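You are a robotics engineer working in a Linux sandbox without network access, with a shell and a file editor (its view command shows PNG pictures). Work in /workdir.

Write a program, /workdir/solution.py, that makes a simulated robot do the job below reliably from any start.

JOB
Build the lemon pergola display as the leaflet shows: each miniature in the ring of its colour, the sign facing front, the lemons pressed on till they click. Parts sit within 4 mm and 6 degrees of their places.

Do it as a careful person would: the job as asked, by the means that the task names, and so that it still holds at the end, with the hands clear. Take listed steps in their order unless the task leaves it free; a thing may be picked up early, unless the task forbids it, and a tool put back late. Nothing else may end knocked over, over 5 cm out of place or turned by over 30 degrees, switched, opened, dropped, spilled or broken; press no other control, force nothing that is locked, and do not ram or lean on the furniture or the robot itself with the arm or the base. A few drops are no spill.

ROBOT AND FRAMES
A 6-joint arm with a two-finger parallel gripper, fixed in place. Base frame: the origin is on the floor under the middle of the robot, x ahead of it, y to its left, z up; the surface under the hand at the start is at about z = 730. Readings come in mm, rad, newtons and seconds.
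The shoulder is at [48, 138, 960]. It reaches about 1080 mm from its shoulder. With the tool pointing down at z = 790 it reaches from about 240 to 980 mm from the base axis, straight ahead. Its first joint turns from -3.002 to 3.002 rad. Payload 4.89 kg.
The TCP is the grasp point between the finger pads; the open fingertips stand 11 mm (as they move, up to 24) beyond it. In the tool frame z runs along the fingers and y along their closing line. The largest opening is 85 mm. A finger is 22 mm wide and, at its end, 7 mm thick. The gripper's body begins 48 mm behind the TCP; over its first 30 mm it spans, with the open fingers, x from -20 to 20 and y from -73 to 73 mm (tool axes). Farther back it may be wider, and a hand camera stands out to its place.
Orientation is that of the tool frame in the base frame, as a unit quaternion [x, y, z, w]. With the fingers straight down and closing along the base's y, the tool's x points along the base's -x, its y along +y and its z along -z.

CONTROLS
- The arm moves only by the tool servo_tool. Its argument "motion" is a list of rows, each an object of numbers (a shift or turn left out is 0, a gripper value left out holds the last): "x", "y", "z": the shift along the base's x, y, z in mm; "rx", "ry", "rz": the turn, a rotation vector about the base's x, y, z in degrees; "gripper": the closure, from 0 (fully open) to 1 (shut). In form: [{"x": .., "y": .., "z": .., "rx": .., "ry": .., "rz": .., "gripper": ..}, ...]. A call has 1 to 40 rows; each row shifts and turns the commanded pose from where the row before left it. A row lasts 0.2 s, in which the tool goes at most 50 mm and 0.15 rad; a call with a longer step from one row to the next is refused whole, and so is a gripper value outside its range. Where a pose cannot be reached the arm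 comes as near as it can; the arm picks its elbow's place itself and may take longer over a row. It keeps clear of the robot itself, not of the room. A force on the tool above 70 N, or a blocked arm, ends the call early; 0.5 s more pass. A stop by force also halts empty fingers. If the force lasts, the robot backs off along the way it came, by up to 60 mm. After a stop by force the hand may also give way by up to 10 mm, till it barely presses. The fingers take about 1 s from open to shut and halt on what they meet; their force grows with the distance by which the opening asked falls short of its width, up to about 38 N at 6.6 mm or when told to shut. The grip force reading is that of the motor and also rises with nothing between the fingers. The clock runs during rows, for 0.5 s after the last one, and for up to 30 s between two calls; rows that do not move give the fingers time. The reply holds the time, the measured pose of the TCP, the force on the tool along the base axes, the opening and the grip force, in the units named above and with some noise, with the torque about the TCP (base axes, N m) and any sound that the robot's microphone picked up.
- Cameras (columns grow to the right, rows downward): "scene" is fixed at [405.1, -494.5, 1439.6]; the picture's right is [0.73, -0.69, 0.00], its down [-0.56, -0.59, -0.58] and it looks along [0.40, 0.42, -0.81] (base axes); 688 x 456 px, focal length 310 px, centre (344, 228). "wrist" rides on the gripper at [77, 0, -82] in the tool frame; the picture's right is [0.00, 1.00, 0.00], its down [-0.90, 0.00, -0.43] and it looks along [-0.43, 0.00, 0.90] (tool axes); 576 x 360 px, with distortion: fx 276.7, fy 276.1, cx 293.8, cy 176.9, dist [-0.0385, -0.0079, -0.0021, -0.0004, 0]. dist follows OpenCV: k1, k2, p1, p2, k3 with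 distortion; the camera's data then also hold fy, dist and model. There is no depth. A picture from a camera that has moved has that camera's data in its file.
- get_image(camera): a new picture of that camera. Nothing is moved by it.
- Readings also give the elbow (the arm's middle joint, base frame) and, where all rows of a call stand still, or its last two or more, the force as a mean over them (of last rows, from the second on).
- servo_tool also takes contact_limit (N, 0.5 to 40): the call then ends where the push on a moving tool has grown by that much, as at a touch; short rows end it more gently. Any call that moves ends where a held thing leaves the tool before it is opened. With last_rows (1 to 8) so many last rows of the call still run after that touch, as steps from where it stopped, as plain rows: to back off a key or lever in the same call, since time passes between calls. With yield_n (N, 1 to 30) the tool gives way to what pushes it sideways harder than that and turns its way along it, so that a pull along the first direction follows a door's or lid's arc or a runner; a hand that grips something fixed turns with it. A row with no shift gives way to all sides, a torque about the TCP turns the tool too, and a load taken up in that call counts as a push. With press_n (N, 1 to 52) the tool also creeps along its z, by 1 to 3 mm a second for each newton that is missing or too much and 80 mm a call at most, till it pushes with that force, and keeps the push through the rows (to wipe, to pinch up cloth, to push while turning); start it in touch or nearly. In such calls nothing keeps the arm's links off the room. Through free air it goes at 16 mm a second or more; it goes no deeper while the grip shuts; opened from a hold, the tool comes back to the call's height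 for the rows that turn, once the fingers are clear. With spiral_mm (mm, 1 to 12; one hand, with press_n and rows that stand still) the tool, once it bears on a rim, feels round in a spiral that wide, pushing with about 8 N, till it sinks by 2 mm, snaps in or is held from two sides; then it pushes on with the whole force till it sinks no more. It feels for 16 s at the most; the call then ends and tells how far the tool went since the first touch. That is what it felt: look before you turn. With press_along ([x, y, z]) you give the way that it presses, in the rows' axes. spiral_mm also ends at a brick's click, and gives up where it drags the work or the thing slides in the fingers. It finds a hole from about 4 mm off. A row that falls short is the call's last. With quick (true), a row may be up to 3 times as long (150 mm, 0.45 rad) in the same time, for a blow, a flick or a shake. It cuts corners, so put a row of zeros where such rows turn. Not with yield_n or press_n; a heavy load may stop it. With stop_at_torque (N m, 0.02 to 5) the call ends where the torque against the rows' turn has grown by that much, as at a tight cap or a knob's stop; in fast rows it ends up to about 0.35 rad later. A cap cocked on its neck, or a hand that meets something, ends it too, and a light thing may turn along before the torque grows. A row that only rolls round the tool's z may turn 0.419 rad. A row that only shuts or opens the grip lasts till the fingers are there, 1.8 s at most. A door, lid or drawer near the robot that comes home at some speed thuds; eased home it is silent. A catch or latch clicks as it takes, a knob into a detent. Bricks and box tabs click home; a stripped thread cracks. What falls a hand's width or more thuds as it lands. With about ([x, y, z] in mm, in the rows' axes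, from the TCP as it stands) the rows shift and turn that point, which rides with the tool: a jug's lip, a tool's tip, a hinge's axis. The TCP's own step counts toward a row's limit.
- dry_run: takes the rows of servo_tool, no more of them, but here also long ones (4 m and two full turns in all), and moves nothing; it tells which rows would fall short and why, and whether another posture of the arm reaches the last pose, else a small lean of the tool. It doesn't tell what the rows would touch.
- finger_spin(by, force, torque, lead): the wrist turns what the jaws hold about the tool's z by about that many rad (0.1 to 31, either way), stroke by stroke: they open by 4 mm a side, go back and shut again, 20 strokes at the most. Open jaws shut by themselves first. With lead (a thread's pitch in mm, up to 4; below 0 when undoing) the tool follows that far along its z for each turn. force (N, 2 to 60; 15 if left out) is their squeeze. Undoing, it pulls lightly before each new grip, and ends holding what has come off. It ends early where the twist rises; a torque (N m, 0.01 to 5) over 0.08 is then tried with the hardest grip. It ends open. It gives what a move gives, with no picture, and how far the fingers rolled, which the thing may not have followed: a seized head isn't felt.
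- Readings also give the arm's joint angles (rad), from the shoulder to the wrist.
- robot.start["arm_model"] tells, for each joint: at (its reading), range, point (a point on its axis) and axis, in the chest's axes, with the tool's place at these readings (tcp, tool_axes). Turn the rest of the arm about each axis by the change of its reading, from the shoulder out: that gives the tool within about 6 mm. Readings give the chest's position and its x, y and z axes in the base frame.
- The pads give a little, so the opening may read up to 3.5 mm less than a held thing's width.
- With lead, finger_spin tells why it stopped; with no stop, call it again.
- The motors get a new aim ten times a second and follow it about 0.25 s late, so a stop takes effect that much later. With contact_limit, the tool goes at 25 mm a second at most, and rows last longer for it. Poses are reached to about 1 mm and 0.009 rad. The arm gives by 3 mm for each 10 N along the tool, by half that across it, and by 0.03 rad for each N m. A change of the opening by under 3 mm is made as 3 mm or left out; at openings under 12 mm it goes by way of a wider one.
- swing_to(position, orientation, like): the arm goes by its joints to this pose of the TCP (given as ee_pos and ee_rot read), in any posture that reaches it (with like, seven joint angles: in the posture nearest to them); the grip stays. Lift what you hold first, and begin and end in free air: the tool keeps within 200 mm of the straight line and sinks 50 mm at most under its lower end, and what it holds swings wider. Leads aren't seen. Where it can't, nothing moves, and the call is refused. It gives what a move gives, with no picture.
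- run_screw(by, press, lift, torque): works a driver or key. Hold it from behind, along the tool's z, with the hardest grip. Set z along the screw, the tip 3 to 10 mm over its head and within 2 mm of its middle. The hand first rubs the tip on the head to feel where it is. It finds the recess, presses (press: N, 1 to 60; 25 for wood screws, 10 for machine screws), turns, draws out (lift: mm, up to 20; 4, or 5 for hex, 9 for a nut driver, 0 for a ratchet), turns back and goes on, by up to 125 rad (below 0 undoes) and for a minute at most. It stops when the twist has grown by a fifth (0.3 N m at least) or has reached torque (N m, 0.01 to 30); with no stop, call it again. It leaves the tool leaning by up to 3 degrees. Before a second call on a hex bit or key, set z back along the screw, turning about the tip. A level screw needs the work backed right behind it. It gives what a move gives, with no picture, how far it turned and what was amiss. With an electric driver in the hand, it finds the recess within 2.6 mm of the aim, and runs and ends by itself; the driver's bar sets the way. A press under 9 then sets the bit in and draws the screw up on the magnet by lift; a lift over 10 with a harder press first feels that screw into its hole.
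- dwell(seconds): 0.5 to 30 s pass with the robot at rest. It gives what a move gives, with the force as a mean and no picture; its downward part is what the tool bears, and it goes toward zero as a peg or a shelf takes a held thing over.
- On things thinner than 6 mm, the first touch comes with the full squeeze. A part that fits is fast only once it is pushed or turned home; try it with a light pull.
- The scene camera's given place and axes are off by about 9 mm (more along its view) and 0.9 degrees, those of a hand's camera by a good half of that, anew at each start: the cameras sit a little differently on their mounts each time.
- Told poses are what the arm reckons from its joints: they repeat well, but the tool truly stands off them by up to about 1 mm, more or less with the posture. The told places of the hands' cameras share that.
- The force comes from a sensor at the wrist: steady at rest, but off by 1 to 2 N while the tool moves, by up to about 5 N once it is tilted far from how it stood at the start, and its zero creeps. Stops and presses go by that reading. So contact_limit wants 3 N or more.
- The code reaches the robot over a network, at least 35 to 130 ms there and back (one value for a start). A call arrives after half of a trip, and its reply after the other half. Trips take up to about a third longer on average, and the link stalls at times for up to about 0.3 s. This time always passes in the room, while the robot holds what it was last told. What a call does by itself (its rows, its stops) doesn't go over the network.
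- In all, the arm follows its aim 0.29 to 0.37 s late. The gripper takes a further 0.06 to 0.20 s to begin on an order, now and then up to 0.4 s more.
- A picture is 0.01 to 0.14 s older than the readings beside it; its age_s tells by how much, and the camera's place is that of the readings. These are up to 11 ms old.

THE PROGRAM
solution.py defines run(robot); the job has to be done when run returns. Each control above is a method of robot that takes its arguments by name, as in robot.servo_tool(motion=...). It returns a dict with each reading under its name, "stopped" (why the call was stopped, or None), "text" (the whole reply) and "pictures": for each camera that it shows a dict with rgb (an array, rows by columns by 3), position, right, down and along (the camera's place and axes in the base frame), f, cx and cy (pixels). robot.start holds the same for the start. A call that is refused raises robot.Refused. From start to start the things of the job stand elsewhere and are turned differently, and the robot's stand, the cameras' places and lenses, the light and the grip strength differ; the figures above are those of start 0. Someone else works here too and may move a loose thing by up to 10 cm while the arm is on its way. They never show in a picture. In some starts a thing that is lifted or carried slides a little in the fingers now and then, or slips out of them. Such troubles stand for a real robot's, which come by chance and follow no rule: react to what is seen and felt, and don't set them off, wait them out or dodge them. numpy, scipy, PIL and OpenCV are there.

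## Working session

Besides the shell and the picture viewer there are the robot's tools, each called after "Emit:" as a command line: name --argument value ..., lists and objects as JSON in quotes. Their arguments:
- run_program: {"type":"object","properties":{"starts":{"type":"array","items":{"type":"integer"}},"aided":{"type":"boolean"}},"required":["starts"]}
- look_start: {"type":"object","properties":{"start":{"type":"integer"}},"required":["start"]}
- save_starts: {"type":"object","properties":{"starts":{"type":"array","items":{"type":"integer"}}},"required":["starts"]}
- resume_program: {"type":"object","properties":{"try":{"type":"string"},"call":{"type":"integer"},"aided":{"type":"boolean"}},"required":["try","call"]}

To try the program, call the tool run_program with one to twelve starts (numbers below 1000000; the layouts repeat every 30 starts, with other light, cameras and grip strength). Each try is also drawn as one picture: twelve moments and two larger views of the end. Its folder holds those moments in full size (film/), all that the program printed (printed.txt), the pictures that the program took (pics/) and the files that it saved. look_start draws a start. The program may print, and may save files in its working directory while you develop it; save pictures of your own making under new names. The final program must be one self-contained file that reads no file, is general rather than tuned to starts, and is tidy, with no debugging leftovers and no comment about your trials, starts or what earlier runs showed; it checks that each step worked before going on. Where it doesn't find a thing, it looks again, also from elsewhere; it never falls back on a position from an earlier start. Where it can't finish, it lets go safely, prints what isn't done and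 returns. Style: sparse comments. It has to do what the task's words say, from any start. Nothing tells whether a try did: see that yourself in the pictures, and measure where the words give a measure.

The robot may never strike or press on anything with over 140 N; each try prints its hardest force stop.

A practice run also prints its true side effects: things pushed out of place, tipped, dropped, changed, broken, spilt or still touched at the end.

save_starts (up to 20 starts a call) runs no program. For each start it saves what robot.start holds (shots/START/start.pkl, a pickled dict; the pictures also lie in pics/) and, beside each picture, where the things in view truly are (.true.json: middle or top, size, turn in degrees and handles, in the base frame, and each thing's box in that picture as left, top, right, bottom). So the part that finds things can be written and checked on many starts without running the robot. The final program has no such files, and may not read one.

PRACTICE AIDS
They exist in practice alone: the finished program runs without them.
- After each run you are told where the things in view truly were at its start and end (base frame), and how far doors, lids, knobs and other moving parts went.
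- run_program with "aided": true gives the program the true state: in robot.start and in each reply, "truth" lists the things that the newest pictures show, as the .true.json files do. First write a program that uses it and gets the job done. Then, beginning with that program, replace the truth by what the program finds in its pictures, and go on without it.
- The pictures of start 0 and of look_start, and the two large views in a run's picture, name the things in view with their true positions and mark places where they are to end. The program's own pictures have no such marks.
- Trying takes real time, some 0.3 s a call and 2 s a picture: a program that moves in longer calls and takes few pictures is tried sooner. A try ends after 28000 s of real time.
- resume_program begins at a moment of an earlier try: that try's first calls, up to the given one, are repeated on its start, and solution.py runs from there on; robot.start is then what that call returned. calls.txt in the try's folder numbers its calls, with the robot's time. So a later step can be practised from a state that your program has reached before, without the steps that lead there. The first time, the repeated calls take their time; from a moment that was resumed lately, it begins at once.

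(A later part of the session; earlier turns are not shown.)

```bash
cd /workdir && cat src/e_arm.py src/f_plan.py
```

```text
# ---------------------------------------------------------------- the arm

class Kinematics:
    """The six joints of the arm, in the posture that it starts in: elbow up, wrist not flipped."""

    def __init__(self, start):
        model = start["arm_model"]
        real = [0, 1, 3, 4, 5, 6]
        points = np.array(model["point"])[real] + start["chest position"]
        axes = np.array(model["axis"])[real]
        self.limits = np.array(model["range"])[real]
        self.base = points[0]
        self.upper, self.fore = (norm(np.cross(points[k + 1] - points[k], axes[1])) for k in (1, 2))
        self.aside = (points[4] - points[0]) @ axes[1]
        self.wrist = (points[4] - points[5]) @ axes[4]
        self.hand = (np.array(model["tcp"]) + start["chest position"] - points[4]) @ axes[5]

    def solve(self, T):
        """The joint angles for a tool pose, or None."""
        x, z = T[:3, 0], T[:3, 2]
        centre = T[:3, 3] - self.hand * z - self.base
        if norm(centre[:2]) < self.aside + 60:
            return None
        pan = np.arctan2(centre[1], centre[0]) - np.arcsin(self.aside / norm(centre[:2]))
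        out, left = np.array([np.cos(pan), np.sin(pan), 0]), np.array([-np.sin(pan), np.cos(pan), 0])
        back = unit(np.cross(left, z))
        joint = centre + self.wrist * back
        r, h = joint @ out, joint[2]
        cosine = (r * r + h * h - self.upper ** 2 - self.fore ** 2) / (2 * self.upper * self.fore)
        if abs(cosine) > 1:
            return None
        elbow = np.arccos(cosine)
        lift = np.arctan2(r, h) - np.arctan2(self.fore * np.sin(elbow), self.upper + self.fore * cosine)
        nod = lift + elbow + np.pi / 2 - (np.arctan2(-back @ out, -back[2]) + np.pi / 2) % (2 * np.pi) + np.pi / 2
        q = np.array([pan, lift, elbow, nod, np.arccos(np.clip(left @ z, -1, 1)),
                      np.arctan2(np.cross(back, x) @ z, back @ x)])
        spare = np.minimum(q - self.limits[:, 0], self.limits[:, 1] - q)
        return q if (spare > [0.1, 0.1, 0.2, 0.1, 0.05, 0.06]).all() and q[4] > 0.22 else None

    def chain(self, q):
        """The elbow, the three joints of the wrist and the tool's pose."""
        out, left = np.array([np.cos(q[0]), np.sin(q[0]), 0]), np.array([-np.sin(q[0]), np.cos(q[0]), 0])

        def along(a):
            return np.sin(a) * out + np.cos(a) * Z

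        elbow = self.base + self.upper * along(q[1])
        first = elbow + self.fore * along(q[1] + q[2])
        back = -along(q[1] + q[2] - q[3] + np.pi / 2)
        second = first + self.aside * left
        third = second - self.wrist * back
        z = np.cos(q[4]) * left + np.sin(q[4]) * np.cross(back, left)
        x = np.cos(q[5]) * back + np.sin(q[5]) * np.cross(z, back)
        T = shift(*third + self.hand * z)
        T[:3, :3] = np.c_[x, np.cross(z, x), z]
        return elbow, first, second, third, T

    def spheres(self, q):
        """Centres and radii of spheres that cover the forearm and the wrist."""
        elbow, first, second, third, T = self.chain(q)
        z = T[:3, 2]
        links = [(elbow, first, 50, 9), (first - 0.25 * (second - first), second, 52, 5),
                 (second - 0.2 * (third - second), third, 48, 4), (third - 25 * z, third + 80 * z, 45, 4)]
        return (np.vstack([np.linspace(a, b, n) for a, b, _, n in links]),
                np.concatenate([np.full(n, r) for _, _, r, n in links]))


class Arm:
    """Moves the tool and keeps the last readings and the commanded pose."""

    def __init__(self, robot):
        self.robot = robot
        self.kin = Kinematics(robot.start)
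        self.mount, self.white = np.eye(4), 220.0
        self.clicks = 0
        self.note(robot.start)
        self.aim = self.pose.copy()

    def note(self, reply):
        self.reply = reply
        self.pose = placed(twist(np.r_[0, 0, 0, Rotation.from_quat(reply["ee_rot"]).as_rotvec()]), reply["ee_pos"])
        self.opening = reply["gripper_width"]
        self.clicks += "click" in reply["text"]

    def path(self, start, goal, step=45.0):
        """Poses along the straight line to the goal, turning the way that the joints allow."""
        a, b = self.kin.solve(start), self.kin.solve(goal)
        way = goal[:3, 3] - start[:3, 3]
        spin = rotvec(goal @ inv(start))
        by_joints = a is not None and b is not None and (norm(spin) > 0.6 or abs(b[5] - a[5]) > 2)
        n = int(norm(way) / step + 0.999) or 1
        while True:
            poses = []
            for t in np.arange(1, n) / n:
                R = self.kin.chain(a + t * (b - a))[4] if by_joints else twist(np.r_[0, 0, 0, t * spin]) @ start
                poses.append(placed(R, start[:3, 3] + t * way))
            poses.append(goal)
            widest = max(norm(rotvec(q @ inv(p))) for p, q in zip([start] + poses, poses))
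            if widest < 0.145 or n > 150:
                return poses
            n = max(n + 1, int(n * widest / 0.145))

    def send(self, poses, opening=None, **options):
        """Runs through the poses; tells whether the tool got to the last one unstopped."""
        for k in range(0, len(poses), 40):
            rows, last = [], self.aim
            for T in poses[k:k + 40]:
                step = np.r_[T[:3, 3] - last[:3, 3], np.degrees(rotvec(T @ inv(last)))]
                rows.append(dict(zip(("x", "y", "z", "rx", "ry", "rz"), step.tolist())))
                last = T
            if opening is not None:
                rows[0]["gripper"] = float(np.clip(1 - opening / 85, 0, 1))
            self.note(self.robot.servo_tool(motion=rows, **options))
            if self.reply["stopped"] or norm(self.pose[:3, 3] - last[:3, 3]) > 12:
                way = [self.aim] + poses[k:k + 40]
                way = [placed(b, p) for a, b in zip(way, way[1:]) for p in np.linspace(a[:3, 3], b[:3, 3], 30)]
                on_line = min(way, key=lambda T: norm((T - self.pose)[:3, 3]))
                self.aim = on_line if "row's line" in self.reply["text"] else self.pose.copy()
                if 'as much as was asked' not in str(self.reply['stopped']): note('STOP', self.reply["stopped"], self.reply["force"])  # DEV
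                return False
            self.aim = last
        return True

    def go(self, goal, step=45.0, opening=None, **options):
        return self.send(self.path(self.aim, goal, step), opening, **options)

    def resync(self):
        """Counts further moves from where the tool really is."""
        self.aim = self.pose.copy()

    def creep(self, goal, point, tolerance=0.35):
        """Shifts the tool until a point that rides with it stands where it would at the goal."""
        for _ in range(4):
            miss = apply(goal, point) - apply(self.pose, point)
            note('   creep', miss, 1000 * rotvec(self.pose @ inv(goal)))  # DEV
            if norm(miss[:2]) < tolerance and abs(miss[2]) < 1.2:
                return
            self.go(shift(*miss * (0.8 if norm(miss) < 2 else 1)) @ self.aim, 2.0, contact_limit=5)

    def push(self, force, depth):
        """Goes down until the push has grown by so much."""
        return self.go(shift(z=-depth) @ self.aim, 1.5 if force < 10 else 2.5, contact_limit=force)

    def grip(self, opening):
        self.note(self.robot.servo_tool(motion=[{"gripper": float(np.clip(1 - opening / 85, 0, 1))}]))

    def look(self):
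        picture = self.robot.get_image(camera="wrist")["pictures"]["wrist"]
        return View(picture, self.pose, self.opening, self.mount, self.white)


def camera_pose(target, distance, yaw, lean):
    """The tool pose whose camera looks at the target from that far, leaning from the vertical towards yaw."""
    R = downward(yaw, lean - 25.5)
    sight = apply(turn(Z, yaw) @ turn(Y, -lean), -Z)
    return placed(R, np.asarray(target) - distance * sight - apply(R, CAMERA_AT))


# ---------------------------------------------------------------- holds and places

class Hold:
    """A way to hold a part: the fingertips reach depth past the point, the pads are width apart."""

    def __init__(self, cost, point, R, depth, width, spare):
        self.cost, self.width, self.opening = cost, width, round(width + spare)
        self.tool = placed(R, np.add(point, (depth - fingertip(width)) * R[:3, 2]))


@lru_cache(maxsize=None)
def holds_for(shape, quarter=0):
    """The holds for a part, best first; a bar may lie some quarter turns from upright."""
    holds = []
    for (spare, extra), pitch in product(((14, 0), (7, 3)), range(-90, 91, 15)):
        cost, R, slant = extra + abs(pitch) / 15, downward(0, pitch), np.radians(abs(pitch))
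        if shape is BOTTLE:
            if abs(pitch) <= 60:
                holds.append(Hold(cost, (0, 0, 95), R, 14 - abs(pitch) / 8, 17.7, spare))
            if abs(pitch) >= 30:
                holds.append(Hold(cost - 0.5, (0, 0, 48), R, 7, 30, spare))
        elif shape is POST:
            if abs(pitch) <= 60:
                holds.append(Hold(cost, (0, 0, 138), R, 17, 13.5, spare))
            if abs(pitch) >= 30:
                holds.append(Hold(cost, (0, 0, 100), R, (4.8 - 11 * np.cos(slant)) / np.sin(slant), 13.5, spare))
        elif shape is LEMON:
            holds.append(Hold(extra + abs(pitch) / 60 + 0.7 * (pitch < 0), (0, 0, 20), R, 7, 29.8, spare))
        elif abs(pitch) <= 45:
            lying = shift(*shape.middle) @ turn(X, -90 * quarter)
            width, height = shape.size[1:][::(-1) ** quarter]
            ends = [x for x in (70, -70, 110, -110) if abs(x) < shape.size[0] / 2 - 12]
            for x, side, shallow in product([0, 12, -12, 25, -25, 45, -45] + ends, (0, 180), (0, 3.5)):
                low = max(2.2 - height / 2, height / 2 - 13.4) + shallow
                point = (x * np.cos(np.radians(side)), 0, low + 11 * np.sin(slant))
                best = -12 if shape is RAFTER else 0
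                if low < height / 2 - 3:
                    holds.append(Hold(cost + abs(x - best) / 20 + shallow / 2, apply(lying, point),
                                      lying @ turn(Z, side) @ R, 0, width, spare))
    return sorted(holds, key=lambda hold: hold.cost)


def quarter_of(thing):
    """How many quarter turns about its length a flat-faced part lies from upright."""
    if isinstance(thing.shape, Turned):
        return 0
    return round(np.degrees(np.arctan2(thing.pose[2, 1], thing.pose[2, 2])) / 90) % 4


def rolled(shape, T, degrees):
    return T @ shift(*shape.middle) @ turn(X, degrees) @ shift(*-shape.middle)


def variants(shape, T):
    """The poses in which a part looks the same as at T."""
    if isinstance(shape, Turned):
        level = heading(T[2, :2]) if abs(T[2, 2]) < 0.9 else 0
        return [T @ turn(Z, level + a) for a in range(0, 360, 15)]
    return [T] if shape is SIGN else [T, T @ turn(Z, 180)]


def nearest_variant(shape, T, like):
    if isinstance(shape, Turned):
        return placed(swing(like[:3, 2], T[:3, 2]) @ like, T[:3, 3])
    return min(variants(shape, T), key=lambda V: norm(rotvec(V @ inv(like))))


def spanning(a, b, drop):
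    """The level pose midway between two points, its x running from one to the other."""
    return shift(*(a + b) / 2 - drop * Z) @ turn(Z, heading(b - a))


class Site:
    """A place in the display: its part, its pose on the plinth, how far the part sinks in, and what it rests on."""

    def __init__(self, shape, x, y, z, sink, colour=None, on=(), yaw=0):
        self.shape, self.colour, self.sink, self.on = shape, colour, sink, on
        self.plan, self.part, self.clicked = shift(x, y, z) @ turn(Z, yaw), None, False

    def pose(self, plinth):
        """Where the part belongs, given how the parts under it really stand."""
        T = plinth @ self.plan
        points = []
        for site in self.on:
            nominal, actual = plinth @ site.plan, site.part.pose
            if site.shape is POST:
                points.append(apply(actual, (0, 0, 180)))
            else:
                points.append(apply(nearest_variant(BEAM, actual, nominal), (self.plan[0, 3], 0, 0)))
        if not points:
            return T
        if len(points) == 2:
            T = spanning(*points, 0)
        return placed(T, np.r_[np.mean(points, 0)[:2], (plinth @ self.plan)[2, 3]])

    def __str__(self):
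        x, y = self.plan[:2, 3]
        return f"{Thing(self.shape, self.plan, self.colour)} at ({x:.0f}, {y:.0f}) on the plinth"


POST_SINK, SIGN_SINK, LEMON_SINK = 22.0, 10.0, 14.0


def sites_in_order(colours):
    """The places of all parts, in the order of the leaflet."""
    shoulder = 156.5 - POST_SINK
    bottles = [Site(BOTTLE, x, y, -8, 8, colour) for (x, y), colour in zip(RINGS, colours)]
    posts = [Site(POST, x, y, -POST_SINK, POST_SINK) for x, y in HOLES]
    beams = [Site(BEAM, 0, HOLES[k][1], shoulder + 7.8, 30, on=posts[k:k + 2]) for k in (0, 2)]
    rafters = [Site(RAFTER, x, 0, shoulder + 11.4, 12, on=beams, yaw=90) for x in NOTCHES]
    lemons = [Site(LEMON, *post.plan[:2, 3], shoulder + 30 - LEMON_SINK, LEMON_SINK, on=[post]) for post in posts]
    return bottles + [Site(SIGN, 0, SLOT_Y, -SIGN_SINK, SIGN_SINK)] + posts + beams + rafters + lemons
```

```bash
cd /workdir && cat src/g_bench.py
```

```text
# ---------------------------------------------------------------- moving and looking

class Bench:
    """What is known of the bench, and the ways to move and look about on it."""

    def __init__(self, robot):
        self.arm = Arm(robot)
        self.fixtures, self.loose, self.sites = (), [], []
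        self.plinth = self.held = self.hold = self.origin = self.view = None
        self.sweeps = 0

    def built(self):
        return [self.plinth] + [site.part for site in self.sites if site.part]

    def standing(self, *without):
        """The boxes of all things on the table."""
        return boxes_of(t for t in [*self.fixtures[1:], *self.built(), *self.loose] if t not in without)

    def obstacles(self, *without):
        table, leaflet = self.fixtures[:2]
        return self.standing(*without) + table.boxes + moved(table.pose, ROOM) + [(B, h + 8) for B, h in leaflet.boxes]

    def clearance(self, T, opening, boxes, load=None):
        """The room around the arm, the hand and its load at a pose; below zero where it can't be taken."""
        q = self.arm.kin.solve(T)
        if q is None:
            return -99.0
        centres, radii = self.arm.kin.spheres(q)
        body = apply(T, hand_skin(85)[2][0][::7])
        room = min((distances(boxes, centres) - radii).min() - 10,
                   (norm(body[:, None] - centres[:9], axis=2) - radii[:9]).min() + 10)
        for points, margin in hand_skin(round(opening)) + ([] if load is None else [(load, 0)]):
            if room > 0:
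                room = min(room, gap(boxes, apply(T, points)) - margin)
        return room

    def load(self):
        return self.held and apply(self.held.pose, self.held.shape.skin[::3])

    def raised(self, T, z):
        """The pose lifted to z, and drawn in towards the shoulder as far as the reach needs."""
        T = placed(T, np.r_[T[:2, 3], max(z, T[2, 3])])
        inward = unit((self.arm.kin.base - T[:3, 3]) * [1, 1, 0])
        poses = (shift(*inward * d) @ T for d in range(0, 330, 15))
        return next((P for P in poses if self.arm.kin.solve(shift(*-8 * inward) @ P) is not None), T)

    def routes(self, start, goal):
        top = max(start[2, 3], goal[2, 3])
        if norm((goal - start)[:2, 3]) > 200:
            tallest = max([apply(t.pose, t.shape.skin)[:, 2].max() for t in self.loose], default=0)
            hang = 25 if self.held is None else start[2, 3] - apply(start, self.load())[:, 2].min()
            top = max(top, tallest + hang + 20)
        if top < min(start[2, 3], goal[2, 3]) + 60 or norm((goal - start)[:2, 3]) <= 200:
            yield [goal]
        for z in top + np.array([0, 40, 90, 150, 220]):
            a, b = self.raised(start, z), self.raised(goal, z)
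            yield [a, b, goal]
            inner = self.raised(placed(downward(), self.plinth.pose[:3, 3] * [0.6, 1, 1]), z)
            yield [a, inner, b, goal]

    def travel(self, goal, opening=None):
        """Takes the hand to a pose by a way that is clear of everything known."""
        start, boxes, load = self.arm.aim, self.obstacles(), self.load()
        width = max(self.arm.opening, opening or 0)
        ends = [(T, self.clearance(T, width, boxes, load)) for T in (start, goal)]

        def clear(poses):
            joints = [self.arm.kin.solve(T) for T in poses]
            if any(q is None for q in joints) or np.abs(np.diff(joints, axis=0)).max(initial=0) > 0.7:
                return False
            for T in poses:
                need = min([22] + [min(room - 2, 5) + 0.12 * (norm((T - E)[:2, 3]) + 80 * norm(rotvec(T @ inv(E))))
                                   for E, room in ends])
                if self.clearance(T, width, boxes, load) < need:
                    return False
            return True

        for stops in self.routes(start, goal):
            poses, last = [], start
            for stop in stops:
                if not np.allclose(stop, last, atol=1e-3):
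                    poses += self.arm.path(last, stop, 30 if self.held else 40) + [stop] * 2
                last = stop
            if not poses or clear(poses):
                if not self.arm.send(poses[:-2], opening):
                    raise Trouble(f"the arm was stopped on its way ({self.arm.reply['stopped']})")
                return
        raise Trouble("there is no clear way for the arm")

    def look(self):
        self.view = self.arm.look()
        return self.view

    def look_at(self, thing, earlier=(), distance=190):
        """Takes a near picture of a thing, from another side than the earlier views."""
        shape, target = thing.shape, thing.middle
        points = apply(thing.pose, shape.skin[::len(shape.skin) // 25 + 1])
        corners = apply(thing.pose, shape.middle + skin([(np.eye(4), shape.size / 2 + 6)], 999))
        now, boxes, blockers = self.arm.kin.solve(self.arm.aim), self.obstacles(), self.standing(thing)
        side = unit(np.cross(Z, thing.pose[:3, 0]))
        camera, options = inv(self.view.tool) @ self.view.pose, []
        for yaw, pitch, aside, far in product(range(0, 360, 30), (-15, 5, 25, 45), (0, -0.5, 0.5), (1, 1.3, 1.7)):
            R = downward(yaw, pitch)
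            sight = (R @ camera)[:3, :3] @ unit(np.array([aside, -0.12, 1]))
            T = placed(R, target - far * distance * sight - apply(R, camera[:3, 3]))
            q = self.arm.kin.solve(T)
            if q is not None:
                apart = min([angle(sight, target - view.eye) for view in earlier], default=90)
                edge_on = 6 * max(0, 0.5 - abs(sight @ side)) if isinstance(shape, Block) else 0
                options.append((0.25 * np.abs(q - now).max() if now is not None else 0, max(0, 45 - apart) / 12,
                                1.5 * far, abs(angle(sight, -Z) - 33) / 25, 0.3 * abs(aside), edge_on, T))
        best = (np.inf, None)
        for *costs, T in sorted(options, key=lambda o: sum(o[:-1])):
            if sum(costs) >= best[0]:
                break
            view = self.view.moved_to(T)
            cost = sum(costs) + 4 * (1 - view.sees(points, blockers).mean()) + 3 * (1 - view.sees(corners).mean())
            if cost < best[0] and self.clearance(T, 85, boxes) > 25:
                best = cost, T
        if best[1] is None:
            raise Trouble(f"the {thing} can't be looked at")
        self.travel(best[1], 85)
        return self.look()

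    def aim_at(self, target, height, lean, yaw=0):
        """A pose that looks at the target from a height, leaning more where the reach is short."""
        for more in range(0, 41, 4):
            way = yaw if more == 0 else heading(target - self.arm.kin.base) * min(1, more / 12)
            T = camera_pose(target, height / np.cos(np.radians(lean + more)), way, lean + more)
            if self.arm.kin.solve(shift(x=10) @ T) is not None:
                return T
        return None

    def fly(self, T):
        if self.fixtures:
            self.travel(T, 85)
        elif not self.arm.go(T, opening=85):
            raise Trouble("the arm was stopped on its way")

    def sweep(self, centre, offsets):
        """Pictures of the whole bench, from high above it."""
        views = []
        for dx, dy, lean in offsets:
            T = self.aim_at(centre + [dx, dy, 0], 335, lean)
            if T is not None and (not self.fixtures or self.clearance(T, 85, self.obstacles()) > 20):
                self.fly(T)
                views.append(self.look())
        return views

    def settle_in(self):
        """Finds the plinth, calibrates the camera on it, and looks over the bench."""
        ahead = np.array([690.0, -60.0, TABLE_Z])
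        for dx, dy in ((0, 0), (-60, -150), (-60, 150), (100, 0)):
            self.fly(self.aim_at(ahead + [dx, dy, 0], 420, 20))
            views = [self.look()]
            T, merit = find_plinth(views[0], TABLE_Z + PLINTH_HEIGHT)
            if merit > 0.55:
                break
        else:
            raise Trouble("the plinth is not to be seen")
        for distance, yaw, lean in ((230, 0, 8), (260, 0, 45), (220, -75, 20), (220, 75, 20)):
            P = camera_pose(T[:3, 3], distance, yaw, lean)
            if self.arm.kin.solve(P) is not None:
                self.fly(P)
                views.append(self.look())
        self.arm.mount, T = calibrate(views, T, self.arm.mount)
        self.arm.white = np.median([sample(v.rgb, v.project(apply(T, [line((-80, 50, 0), (80, 50, 0))[0]])))[0]
                                    for v in views[1:]], (0, 1))
        self.fly(placed(downward(), np.r_[T[:2, 3] - [80, 0], T[2, 3] + 240]))
        views += self.sweep(T[:3, 3] - PLINTH_HEIGHT * Z, SWEEP)
        shown = [v for v in views if support(PLINTH, T, [v])[1] > 100]
        self.arm.mount, T = calibrate(shown, T, self.arm.mount)
        for view in views:
            view.adjust(self.arm.mount, self.arm.white)
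        self.plinth = Thing(PLINTH, T)
        self.sites = sites_in_order(ring_colours(views[1:5], T))
        self.fixtures = find_fixtures(views, T[:3, 3], T[2, 3] - PLINTH_HEIGHT)
        self.loose = find_parts(self.wanted(), views, self.fixtures, self.built())
        note('settled', self.arm.mount[:3, 3], T[:3, 3], heading(T[:, 0]), len(self.loose), [s.colour for s in self.sites[:5]])  # DEV

    def wanted(self):
        return [(site.shape, site.colour) for site in self.sites if not site.part]

    def survey(self):
        """Looks over the whole bench again, since things are not where they were."""
        table = self.fixtures[0].pose
        self.sweeps += 1
        jog = np.array([(0, 0, 0), (30, 45, 8), (-30, -45, -5)][self.sweeps % 3])
        views = self.sweep(apply(table, (210, 0, 0)), np.array(SWEEP) + jog)
        self.fixtures = find_fixtures(views, self.plinth.pose[:3, 3], table[2, 3])
        self.loose = find_parts(self.wanted(), views, self.fixtures, self.built())
        note('surveyed', len(self.loose), len(self.wanted()))  # DEV


TABLE_Z = 730.0
SWEEP = [(-40, -200, 12), (-40, -380, 12), (150, -380, 28), (150, -200, 28), (170, 30, 32), (140, 230, 28),
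         (140, 420, 28), (-60, 420, 12), (-60, 230, 12)]


def ring_colours(views, plinth):
    """The colour of each ring on the plinth."""
    misses = []
    for x, y in RINGS:
        points = apply(plinth, circle(x, y, 0, 19, 24)[0])
        pixels = np.vstack([sample(v.log, v.project(points)[None])[0][v.sees(points)] for v in views])
        hue = cv2.cvtColor(np.exp(np.median(pixels, 0))[None, None], cv2.COLOR_RGB2HSV)[0, 0, 0]
        misses.append([abs((hue - TINTS[colour][0] + 180) % 360 - 180) for colour in COLOURS])
    return [COLOURS[k] for k in linear_sum_assignment(np.square(misses))[1]]
```

```bash
cd /workdir && cat src/h_build.py src/z_dev.py
```

```text
# ---------------------------------------------------------------- handling

BACK, LIFT = 65.0, 40.0


def between_pads(shape, T):
    """A part's pose in the tool frame, once the closing pads have centred it and turned it flat against them."""
    if isinstance(shape, Turned):
        R = swing(T[:3, 2], T[:3, 2] * [1, 0, 1])
    else:
        face = T[:3, 1 + np.abs(T[1, 1:3]).argmax()]
        R = swing(face, Y * np.sign(face[1]))
    T = shift(z=15) @ R @ shift(z=-15) @ T
    return shift(y=-apply(T, shape.middle)[1]) @ T


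class Handler(Bench):
    """Takes parts up and puts them down."""

    def inspect(self, thing):
        """Looks at a loose part from two sides and updates it and its neighbours; gives the views."""
        views = [self.look_at(thing)]
        views.append(self.look_at(thing, views))
        z, blockers = self.fixtures[0].pose[2, 3], self.standing(thing)
        place = shift(*thing.middle[:2], z) @ turn(Z, heading(thing.pose[:, 2 if thing.shape is LEMON else 0]))
        rivals = [Thing(thing.shape, T) for T in ways_to_rest(thing.shape, place, boxes_of(self.fixtures[2:]))]
        seen, merit = identify([thing] + rivals, views, blockers, 7.0)
        note('inspect', thing, seen.middle, seen.middle - thing.middle, 'tilt', angle(seen.pose[:3, 2], Z), 'merit', merit, things=[seen], views=views)  # DEV
        if merit < thing.shape.likely:
            raise Trouble(f"the {thing} is not where it was")
        thing.pose = seen.pose
        for other in self.neighbours(thing, 50):
            blockers = self.standing(other)
            seen = refit(other, views, blockers, 3.0, 0.5)
            if merit_of(seen, views, blockers) > max(other.shape.likely, merit_of(other, views, blockers) + 0.05):
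                other.pose = seen.pose
        return views

    def neighbours(self, thing, reach):
        gaps = [(gap(t.boxes, apply(thing.pose, thing.shape.skin), reach), t) for t in self.loose if t is not thing]
        return [t for room, t in sorted(gaps, key=lambda g: g[0]) if room < reach]

    def lying_on(self, thing):
        """The loose parts that a thing would take along when it is lifted."""
        above = np.vstack([apply(shift(z=z) @ thing.pose, thing.shape.skin) for z in (8, 16, 24)])
        return [t for t in self.neighbours(thing, 20) if gap(t.boxes, above) < -2 and t.middle[2] > thing.middle[2]]

    def best_pose(self, choices, opening, boxes, rise, bound):
        """Of choices (cost, tool pose), the cheapest at which the hand can come, grip and leave."""
        options, now = [], self.arm.kin.solve(self.arm.aim)
        for cost, T in choices:
            cost += (angle(T[:3, 2], -Z) / 30) ** 2
            q = self.arm.kin.solve(T) if cost < bound else None
            if q is not None:
                wrist = 0.1 * abs(q[5]) + (0 if now is None else 0.05 * abs(q[5] - now[5]))
                options.append((cost + wrist + 3 * (abs(q[5]) > 2.85), T))
        best = (bound, None)
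        for cost, T in sorted(options, key=lambda o: o[0]):
            if cost >= best[0]:
                break
            ways = (shift(z=rise) @ T, T @ shift(z=-BACK), shift(z=6) @ T, T @ shift(z=-25), shift(z=rise / 2) @ T)
            reached = all(self.arm.kin.solve(P) is not None for P in ways[:2])
            room = np.inf if reached and self.clearance(T, opening, boxes) > 0.7 else 0
            for P in ways:
                if room > 1:
                    room = min(room, self.clearance(P, opening, boxes))
            if room > 1 and cost + max(0, 16 / room - 2) < best[0]:
                best = cost + max(0, 16 / room - 2), T
        return best

    def plan(self, thing, goals, rise, askew=14, bound=30.0):
        """The best way to take a part to one of the goals: (cost, hold, pose to pick, pose to place), or None.

        The fingers may meet a bar askew by so many degrees, since they turn it as they close.
        """
        shape, boxes, best = thing.shape, self.obstacles(thing), None
        if isinstance(shape, Turned):
            starts = [(0, T) for T in variants(shape, thing.pose)]
        else:
            starts = [(abs(a) / 5, rolled(shape, thing.pose, a)) for a in range(-askew, askew + 1, 7)]
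        for hold in holds_for(shape, quarter_of(thing)):
            if hold.cost >= bound:
                break
            first, pick = self.best_pose([(cost, T @ hold.tool) for cost, T in starts], hold.opening, boxes, LIFT,
                                         bound - hold.cost)
            if pick is not None:
                second, place = self.best_pose([(0, T @ hold.tool) for T in goals], hold.opening, boxes, rise,
                                               bound - hold.cost - first)
                if place is not None:
                    bound = hold.cost + first + second
                    best = bound, hold, pick, place
        return best

    def pick(self, thing, hold, T, views):
        """Grips a part with the tool at T and lifts it."""
        arm = self.arm
        arm.grip(hold.opening)
        self.travel(T @ shift(z=-BACK))
        arm.resync()
        view, blockers = self.look(), self.standing(thing)
        seen = refit(thing, views + [view], blockers, doubt=0.3)
        merit = merit_of(seen, [view], blockers)
        note('hover', seen.middle - thing.middle, 'merit', merit, things=[seen], views=[view])  # DEV
        if merit < 0.7 * thing.shape.likely:
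            raise Trouble(f"the {thing} is not where it was")
        T, thing.pose = shift(*seen.middle - thing.middle) @ T, seen.pose
        near = T @ shift(z=8 - BACK)
        arm.send(arm.path(arm.aim, near, 8) + arm.path(near, T, 5), contact_limit=6)
        if apply(inv(T), arm.pose[:3, 3])[2] < -3.5:
            arm.go(T @ shift(z=-BACK), 10)
            raise Trouble(f"the fingers met something on their way to the {thing}")
        arm.grip(0)
        note('shut', arm.opening, arm.reply["force"], (arm.pose - T)[:3, 3])  # DEV
        if not -4.5 < arm.opening - hold.width < 7.5:
            arm.grip(max(hold.opening, arm.opening + 8))
            arm.go(T @ shift(z=-BACK), 10)
            raise Trouble(f"the fingers did not close on the {thing}")
        self.loose.remove(thing)
        self.held = Thing(thing.shape, between_pads(thing.shape, inv(arm.pose) @ thing.pose), thing.colour)
        self.hold, self.origin = hold, self.in_hand().pose
        if not arm.go(shift(z=LIFT) @ arm.aim, 5, contact_limit=30):
            raise Trouble(f"the {thing} did not come away")

    def in_hand(self):
        """The held part, in the base frame."""
        return Thing(self.held.shape, self.arm.pose @ self.held.pose, self.held.colour)

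    def holding(self):
        return self.held is not None and self.arm.opening > 0.55 * self.hold.width

    def sight(self):
        """Takes a picture and finds in it how the part sits in the fingers."""
        if not self.holding():
            raise Trouble(f"the {self.held} has slipped out")
        view, part, pads = self.look(), self.in_hand(), self.arm.pose @ shift(z=15)
        blockers, free = self.standing(), 1.0 if part.shape is LEMON else 0.02
        firm = fit(part.shape, part.pose, [view], (0.2, 0.1, free, 0.002, free / 25, 0.002), 0, blockers, pads)
        slid = fit(part.shape, part.pose, [view], (3, 0.3, 3, 0.006, 0.06, 0.006), 10, blockers, pads)
        for (T, merit), tag in zip((firm, slid), ('firm', 'slid')): note('in hand', tag, (inv(pads) @ T @ inv(part.pose) @ pads)[:3, 3], np.degrees(rotvec(inv(pads) @ T @ inv(part.pose) @ pads)), 'merit', merit, things=[Thing(part.shape, T)], views=[view])  # DEV
        self.held.pose = inv(self.arm.pose) @ (slid if slid[1] > firm[1] + 0.07 else firm)[0]
        return view

    def release(self):
        """Opens the fingers and draws them back; gives the part as it was let go."""
        part = self.in_hand()
        self.arm.grip(max(self.hold.opening, self.arm.opening + 7))
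        self.held = None
        self.arm.go(self.arm.aim @ shift(z=-BACK), 10)
        return part

    def set_down(self, goal):
        """Puts the held part down at a pose, as a loose part."""
        self.travel(shift(z=LIFT) @ goal @ inv(self.held.pose))
        self.sight()
        T = goal @ inv(self.held.pose)
        self.arm.creep(shift(z=25) @ T, self.held.pose[:3, 3])
        self.arm.push(4, 27.5)
        note('set down', self.arm.pose[2, 3] - T[2, 3])  # DEV
        self.loose.append(self.release())

    def free_places(self, thing, R):
        """Poses with the turn R, at any heading, on bare stretches of the table and the trays; handiest first."""
        shape, places = thing.shape, []
        points = apply(R, skin([(np.eye(4), shape.size / 2)], 20))
        for ground in (self.fixtures[0], *self.fixtures[2:]):
            B, half = ground.boxes[0]
            others = [b for b in self.obstacles(thing) if b[0][2, 3] + b[1][2] > B[2, 3] + half[2] + 2]
            far = [min(half[0], 380 - half[0]), half[1]]
            for x, y, yaw in product(*[np.arange(-h, f, 35) for h, f in zip(half, far)], range(0, 180, 30)):
                T = shift(x, y, half[2] - points[:, 2].min()) @ turn(Z, yaw)
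                flat = apply(T, points)[:, :2]
                reach = norm((B @ T)[:2, 3] - self.arm.kin.base[:2])
                if 420 < reach < 860 and (flat > 12 - half[:2]).all() and (flat < np.subtract(far, 12)).all():
                    room = gap(others, apply(B @ T, points), 60)
                    if room > 12:
                        places.append((abs(reach - 640) / 10 - room, B @ T))
        return [T @ turn(Z, yaw) @ R @ shift(*-shape.middle)
                for _, T in sorted(places, key=lambda p: p[0])[:25] for yaw in (0, 180)]


# ---------------------------------------------------------------- building

class Builder(Handler):
    """Puts the parts in their places, in the order of the leaflet."""

    def track(self, views):
        """Follows the plinth, and the parts on it, in views that show it."""
        blockers = self.standing(self.plinth) + (self.in_hand().boxes if self.held else [])
        T, merit = fit(PLINTH, self.plinth.pose, views, (3, 3, 1, 0, 0, 0.02), 5, blockers)
        count = support(PLINTH, T, views, blockers)[1]
        note('  track', (T - self.plinth.pose)[:3, 3], heading(T[:, 0]) - heading(self.plinth.pose[:, 0]), (merit, count), things=[Thing(PLINTH, T)], views=views)  # DEV
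        if count > 60:
            if merit < 0.45:
                raise Trouble("the plinth is not where it was")
            change = T @ inv(self.plinth.pose)
            for thing in self.built():
                thing.pose = change @ thing.pose

    def target(self, site):
        """The tool pose that puts the held part in its place."""
        goal = nearest_variant(site.shape, site.pose(self.plinth.pose), self.in_hand().pose)
        return goal @ inv(self.held.pose)

    def insert(self, site, attempt):
        """Lets the held part down into its place; tells whether it went in."""
        arm, shape = self.arm, site.shape
        self.travel(shift(z=site.sink + 12) @ self.target(site))
        self.track([self.look()])
        T, foot = self.target(site), self.held.pose[:3, 3]
        arm.creep(shift(z=site.sink + 3) @ T, foot)

        def high():
            return (apply(arm.pose, foot) - apply(T, foot))[2]

        arm.push(5, site.sink + 10)
        note('lowered', 'high', high(), (apply(arm.pose, foot) - apply(T, foot))[:2], arm.reply["force"], arm.reply["wrist_torque"])  # DEV
        if high() > 1.5 and isinstance(shape, Turned):
            arm.push(11, high() + 10)
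            note('pushed', 'high', high(), (apply(arm.pose, foot) - apply(T, foot))[:2], arm.reply["force"], arm.reply["wrist_torque"])  # DEV
        if attempt >= 2 and high() > site.sink - 2:
            arm.send([arm.aim] * 3, press_n=10, press_along=[0, 0, -1], spiral_mm=1 + attempt)
            arm.resync()
            note('spiral', 'high', high(), (apply(arm.pose, foot) - apply(T, foot))[:2], arm.reply["force"], arm.reply["text"][-300:])  # DEV
        if shape is LEMON:
            return high() < site.sink - 2
        if 2 < high() < site.sink - 2 and (isinstance(shape, Turned) or attempt >= 2):
            arm.push(30, high() + 17)
            note('pushed hard', 'high', high(), (apply(arm.pose, foot) - apply(T, foot))[:2], arm.reply["force"], arm.reply["wrist_torque"])  # DEV
        return high() < 2.2

    def put(self, site, place):
        """Carries the held part over its place and works it in."""
        top = max(apply(t.pose, t.shape.skin)[:, 2].max() for t in self.built())
        above = self.raised(place, place[2, 3] + top + 20 - apply(place, self.load())[:, 2].min())
        for attempt in range(5):
            self.travel(above)
            self.track([self.sight()])
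            if self.insert(site, attempt):
                return
            self.arm.go(placed(self.arm.aim, self.arm.aim[:3, 3] + (site.sink + 12) * Z), 4)
        raise Trouble(f"the {self.held} does not go in")

    def press_home(self, site):
        """Presses on top of a part with the shut fingers, a lemon until it clicks; gives how high it then stands."""
        arm, part = self.arm, site.part
        tall = part.shape.skin[:, 2].max()
        top = apply(part.pose, (0, 0, tall))
        tools = [(0, shift(*top) @ downward(yaw, pitch) @ shift(z=-fingertip(0)))
                 for yaw in range(0, 360, 15) for pitch in (0, 10)]
        T = self.best_pose(tools, 0, self.obstacles(part), 20, 30)[1]
        if T is None:
            raise Trouble(f"the {part} can't be pressed")
        self.travel(T @ shift(z=-BACK))
        arm.grip(0)
        arm.creep(shift(z=8) @ T, fingertip(0) * Z)
        arm.push(4, 30)
        seated, clicks = apply(site.pose(self.plinth.pose), (0, 0, tall))[2], arm.clicks
        note('touch', apply(arm.pose, fingertip(0) * Z)[2] - seated, arm.reply["force"])  # DEV
        for force in (20, 35, 50):
            arm.send([arm.aim] * 6, press_n=force, press_along=[0, 0, -1])
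            high = apply(arm.pose, fingertip(0) * Z)[2] - seated
            note('press', force, 'high', high, arm.reply["force"], arm.clicks - clicks)  # DEV
            if arm.clicks > clicks or (part.shape is not LEMON and high < 1):
                break
        arm.resync()
        arm.go(shift(z=BACK) @ arm.aim, 10)
        site.clicked |= arm.clicks > clicks

    def measure(self, site):
        """Looks at a placed part; gives its offset from its place (mm, degrees), or None where it is gone."""
        part, views = site.part, [self.look()]
        views.append(self.look_at(part, views))
        self.track(views)
        nominal, blockers = self.plinth.pose @ site.plan, self.standing(part)
        guesses = [part.pose] + [shift(z=z) @ site.pose(self.plinth.pose) for z in (0, site.sink / 2)]
        fits = [refit(Thing(part.shape, T, part.colour), views, blockers, 3.0) for T in guesses]
        merit, seen = max(((merit_of(seen, views, blockers), seen) for seen in fits), key=lambda f: f[0])
        part.pose = nearest_variant(site.shape, seen.pose, nominal)
        off = part.middle - apply(nominal, site.shape.middle)
        askew = np.degrees(norm(rotvec(part.pose @ inv(nearest_variant(site.shape, nominal, part.pose)))))
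        note('measure', part, inv(self.plinth.pose)[:3, :3] @ off, askew, 'merit', merit, things=[part], views=views)  # DEV
        return (off, askew) if merit > 0.8 * part.shape.likely else None

    def confirm(self, site):
        """Checks that the part sits in its place, and presses it home where it stands high."""
        for _ in range(3):
            found = self.measure(site)
            if found is None:
                break
            off, askew = found
            if norm(off) < 3.2 and askew < 4.5 and (site.clicked or site.shape is not LEMON):
                return
            if site.shape is not LEMON and (norm(off[:2]) > 2.2 or askew > 3):
                break
            self.press_home(site)
        self.loose.append(site.part)
        site.part = None
        raise Trouble(f"the {self.loose[-1]} does not sit right")

    def direct(self, thing, site):
        """The plan that takes a part straight to its place, or None."""
        if quarter_of(thing) == 0 and not self.lying_on(thing):
            return self.plan(thing, variants(site.shape, site.pose(self.plinth.pose)), site.sink + 15, bound=16)
        return None

    def choose(self, site):
        """The loose part for a site that is best to take; a rafter on its side goes first, while there is room."""
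        def cost(thing):
            if thing.shape is RAFTER and quarter_of(thing) and not self.lying_on(thing):
                return -1
            return (self.direct(thing, site) or [99])[0]

        things = [t for t in self.loose if (t.shape, t.colour) == (site.shape, site.colour)]
        if not things:
            raise Trouble(f"no {Thing(site.shape, None, site.colour)} is to be seen")
        return min(things, key=cost)

    def stopovers(self, thing, site):
        """Poses in which to leave a part so that it is better to take than it is now."""
        shape, quarter = thing.shape, quarter_of(thing)
        if isinstance(shape, Turned):
            return self.free_places(thing, placed(thing.pose, 0))
        if shape is not site.shape or quarter == 0:
            return self.free_places(thing, turn(X, 90 * quarter))
        way = 1 if quarter == 1 else -1
        if shape is RAFTER and quarter != 2:
            return [rolled(shape, T @ shift(y=y, z=7.5), 22 * way)
                    for T in variants(shape, site.pose(self.plinth.pose)) for y in (-16, 16)]
        return [shift(z=z) @ T for T in self.free_places(thing, turn(X, 90 * quarter - 56 * way)) for z in (0, 5)]

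    def rearrange(self, thing, site, views):
        """Moves a part that can't go straight to its place, or else one that is in its way."""
        for other in self.lying_on(thing) or [thing] + self.neighbours(thing, 40)[:3]:
            if other is not thing or self.view is not views[-1]:
                views = self.inspect(other)
            plan = self.plan(other, self.stopovers(other, site), LIFT, askew=35)
            if plan:
                _, hold, pick, place = plan
                note('stage', other, plan[0], 'tilts', angle(pick[:3, 2], -Z), angle(place[:3, 2], -Z), 'open', hold.opening, hold.tool[:3, 3], 'to', place[:3, 3])  # DEV
                self.pick(other, hold, pick, views)
                return self.set_down(place @ inv(hold.tool))
        raise Trouble(f"the {thing} can't be taken")

    def advance(self, site):
        """Fills a site, or prepares for that."""
        thing = self.choose(site)
        views = self.inspect(thing)
        plan = self.direct(thing, site)
        if plan is None:
            return self.rearrange(thing, site, views)
        _, hold, pick, place = plan
        note('plan', plan[0], 'tilts', angle(pick[:3, 2], -Z), angle(place[:3, 2], -Z), 'open', hold.opening, hold.tool[:3, 3])  # DEV
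        self.pick(thing, hold, pick, views)
        clicks = self.arm.clicks
        self.put(site, place)
        site.part, site.clicked = self.release(), self.arm.clicks > clicks
        self.confirm(site)

    def let_go(self):
        """Puts a part that is still in the fingers back where it came from."""
        if self.holding():
            self.set_down(self.origin)
        self.held = None

    def build(self):
        for site in self.sites:
            for _ in range(8):
                if site.part:
                    break
                checkpoint(self)  # DEV
                try:
                    self.advance(site)
                except Trouble as trouble:
                    note('TROUBLE', trouble); self.troubles += 1  # DEV
                    if self.troubles > MAX_TROUBLES: return  # DEV
                    self.let_go()
                    self.survey()
            if not site.part:
                raise Trouble(f"the {site} is not in place")


def run(robot):
    builder = Builder(robot)
    builder.troubles = 0  # DEV
    builder.settle_in()
    builder.build()


MAX_TROUBLES = 3  # DEV


# ------- dev harness
import pickle, time, traceback, os
LOG = []
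class Proxy:
    def __init__(self, robot, calls=0):
        self.r, self.start, self.Refused, self.calls = robot, robot.start, robot.Refused, calls
    def __getattr__(self, name):
        f = getattr(self.r, name)
        def call(**k):
            out = f(**k); self.calls += 1
            if 't' in out: NOW[0] = out['t']
            for l in out['text'].split('\n'):
                if any(w in l for w in ('sound', 'heard', 'click', 'thud')) and name != 'get_image': note('SOUND', l)
            return out
        return call
NOW = [0.0]; ROBOT = [None]
def fmt(x):
    if isinstance(x, (float, np.floating)): return f'{x:.2f}'
    if isinstance(x, (np.ndarray, list, tuple)): return '[' + ' '.join(f'{v:.1f}' if isinstance(v, (float, np.floating)) and not isinstance(x, tuple) else fmt(v) for v in x) + ']'
    return str(x)
def note(*a, things=(), views=()):
    text = f'{ROBOT[0].calls:4d} {NOW[0]:6.1f} ' + ' '.join(fmt(x) for x in a)
    open('log.txt', 'a').write(text + '\n')
    if views: LOG.append((text, [(t.shape.name, t.pose.copy(), t.colour) for t in things], [v.call for v in views]))
SHOTS = {}
def _look(self):
    picture = self.robot.get_image(camera="wrist")["pictures"]["wrist"]
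    v = View(picture, self.pose, self.opening, self.mount, self.white); v.call = self.robot.calls
    SHOTS[v.call] = ({k: x for k, x in picture.items() if k != 'rgb'}, self.pose.copy(), self.opening)
    return v
Arm.look = _look
Arm.error = lambda self: ((self.pose - self.aim)[:3, 3], 1000 * rotvec(self.pose @ inv(self.aim)))
SH = {s.name: s for s in (PLINTH, BEAM, RAFTER, SIGN, BOTTLE, POST, LEMON, TABLE, LEAFLET, RACK_TRAY, RAIL_TRAY)}
def pack(t): return t and (t.shape.name, t.pose.copy(), t.colour)
def unpack(t): return t and Thing(SH[t[0]], t[1], t[2])
CK = {}
def checkpoint(b):
    CK[ROBOT[0].calls] = dict(fixtures=[pack(t) for t in b.fixtures], loose=[pack(t) for t in b.loose], plinth=pack(b.plinth), parts=[pack(s.part) for s in b.sites],
        colours=[s.colour for s in b.sites[:5]], mount=b.arm.mount, white=b.arm.white, aim=b.arm.aim.copy(), model=b.arm.kin.__dict__.copy(), last=(b.arm.pose.copy(), b.arm.opening))
    note('--- checkpoint', sum(bool(s.part) for s in b.sites), 'cpu', time.process_time()); dump(b)
def dump(b):
    pickle.dump(dict(log=LOG, shots=SHOTS, ck=CK, mount=b.arm.mount, white=b.arm.white), open('dump.pkl', 'wb'))
def restore(b, c):
    b.fixtures = tuple(map(unpack, c['fixtures'])); b.loose = list(map(unpack, c['loose'])); b.plinth = unpack(c['plinth'])
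    b.sites = sites_in_order(c['colours'])
    for s, p in zip(b.sites, c['parts']): s.part = unpack(p); s.clicked = bool(p)
    b.arm.mount, b.arm.white = c['mount'], c['white']
_run = run
def run(robot):
    ROBOT[0] = robot = Proxy(robot)
    builders = []
    init, settle = Builder.__init__, Builder.settle_in
    def _init(self, r):
        if RESUME:
            c = pickle.load(open(f'/workdir/runs/{RESUME[0]}/dump.pkl', 'rb'))['ck'][RESUME[1]]
            Kinematics.__init__ = lambda k, s: k.__dict__.update(c['model'])
            if 'ee_pos' not in r.start:
                r.start = dict(r.start, ee_pos=c['last'][0][:3, 3], ee_rot=Rotation.from_matrix(c['last'][0][:3, :3]).as_quat(), gripper_width=c['last'][1])
            def _settle(self):
                restore(self, c); robot.calls = RESUME[2]; self.arm.note(robot.dwell(seconds=0.5)); self.arm.resync(); self.look()
            Builder.settle_in = _settle
        init(self, r); builders.append(self)
    Builder.__init__ = _init
    try:
        _run(robot)
    except Exception:
        note('CRASH', traceback.format_exc()[-700:]); print(traceback.format_exc()[-200:])
    finally:
        Builder.__init__, Builder.settle_in = init, settle
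        if builders: dump(builders[0])
    print('calls', robot.calls, 'cpu', round(time.process_time()))
```

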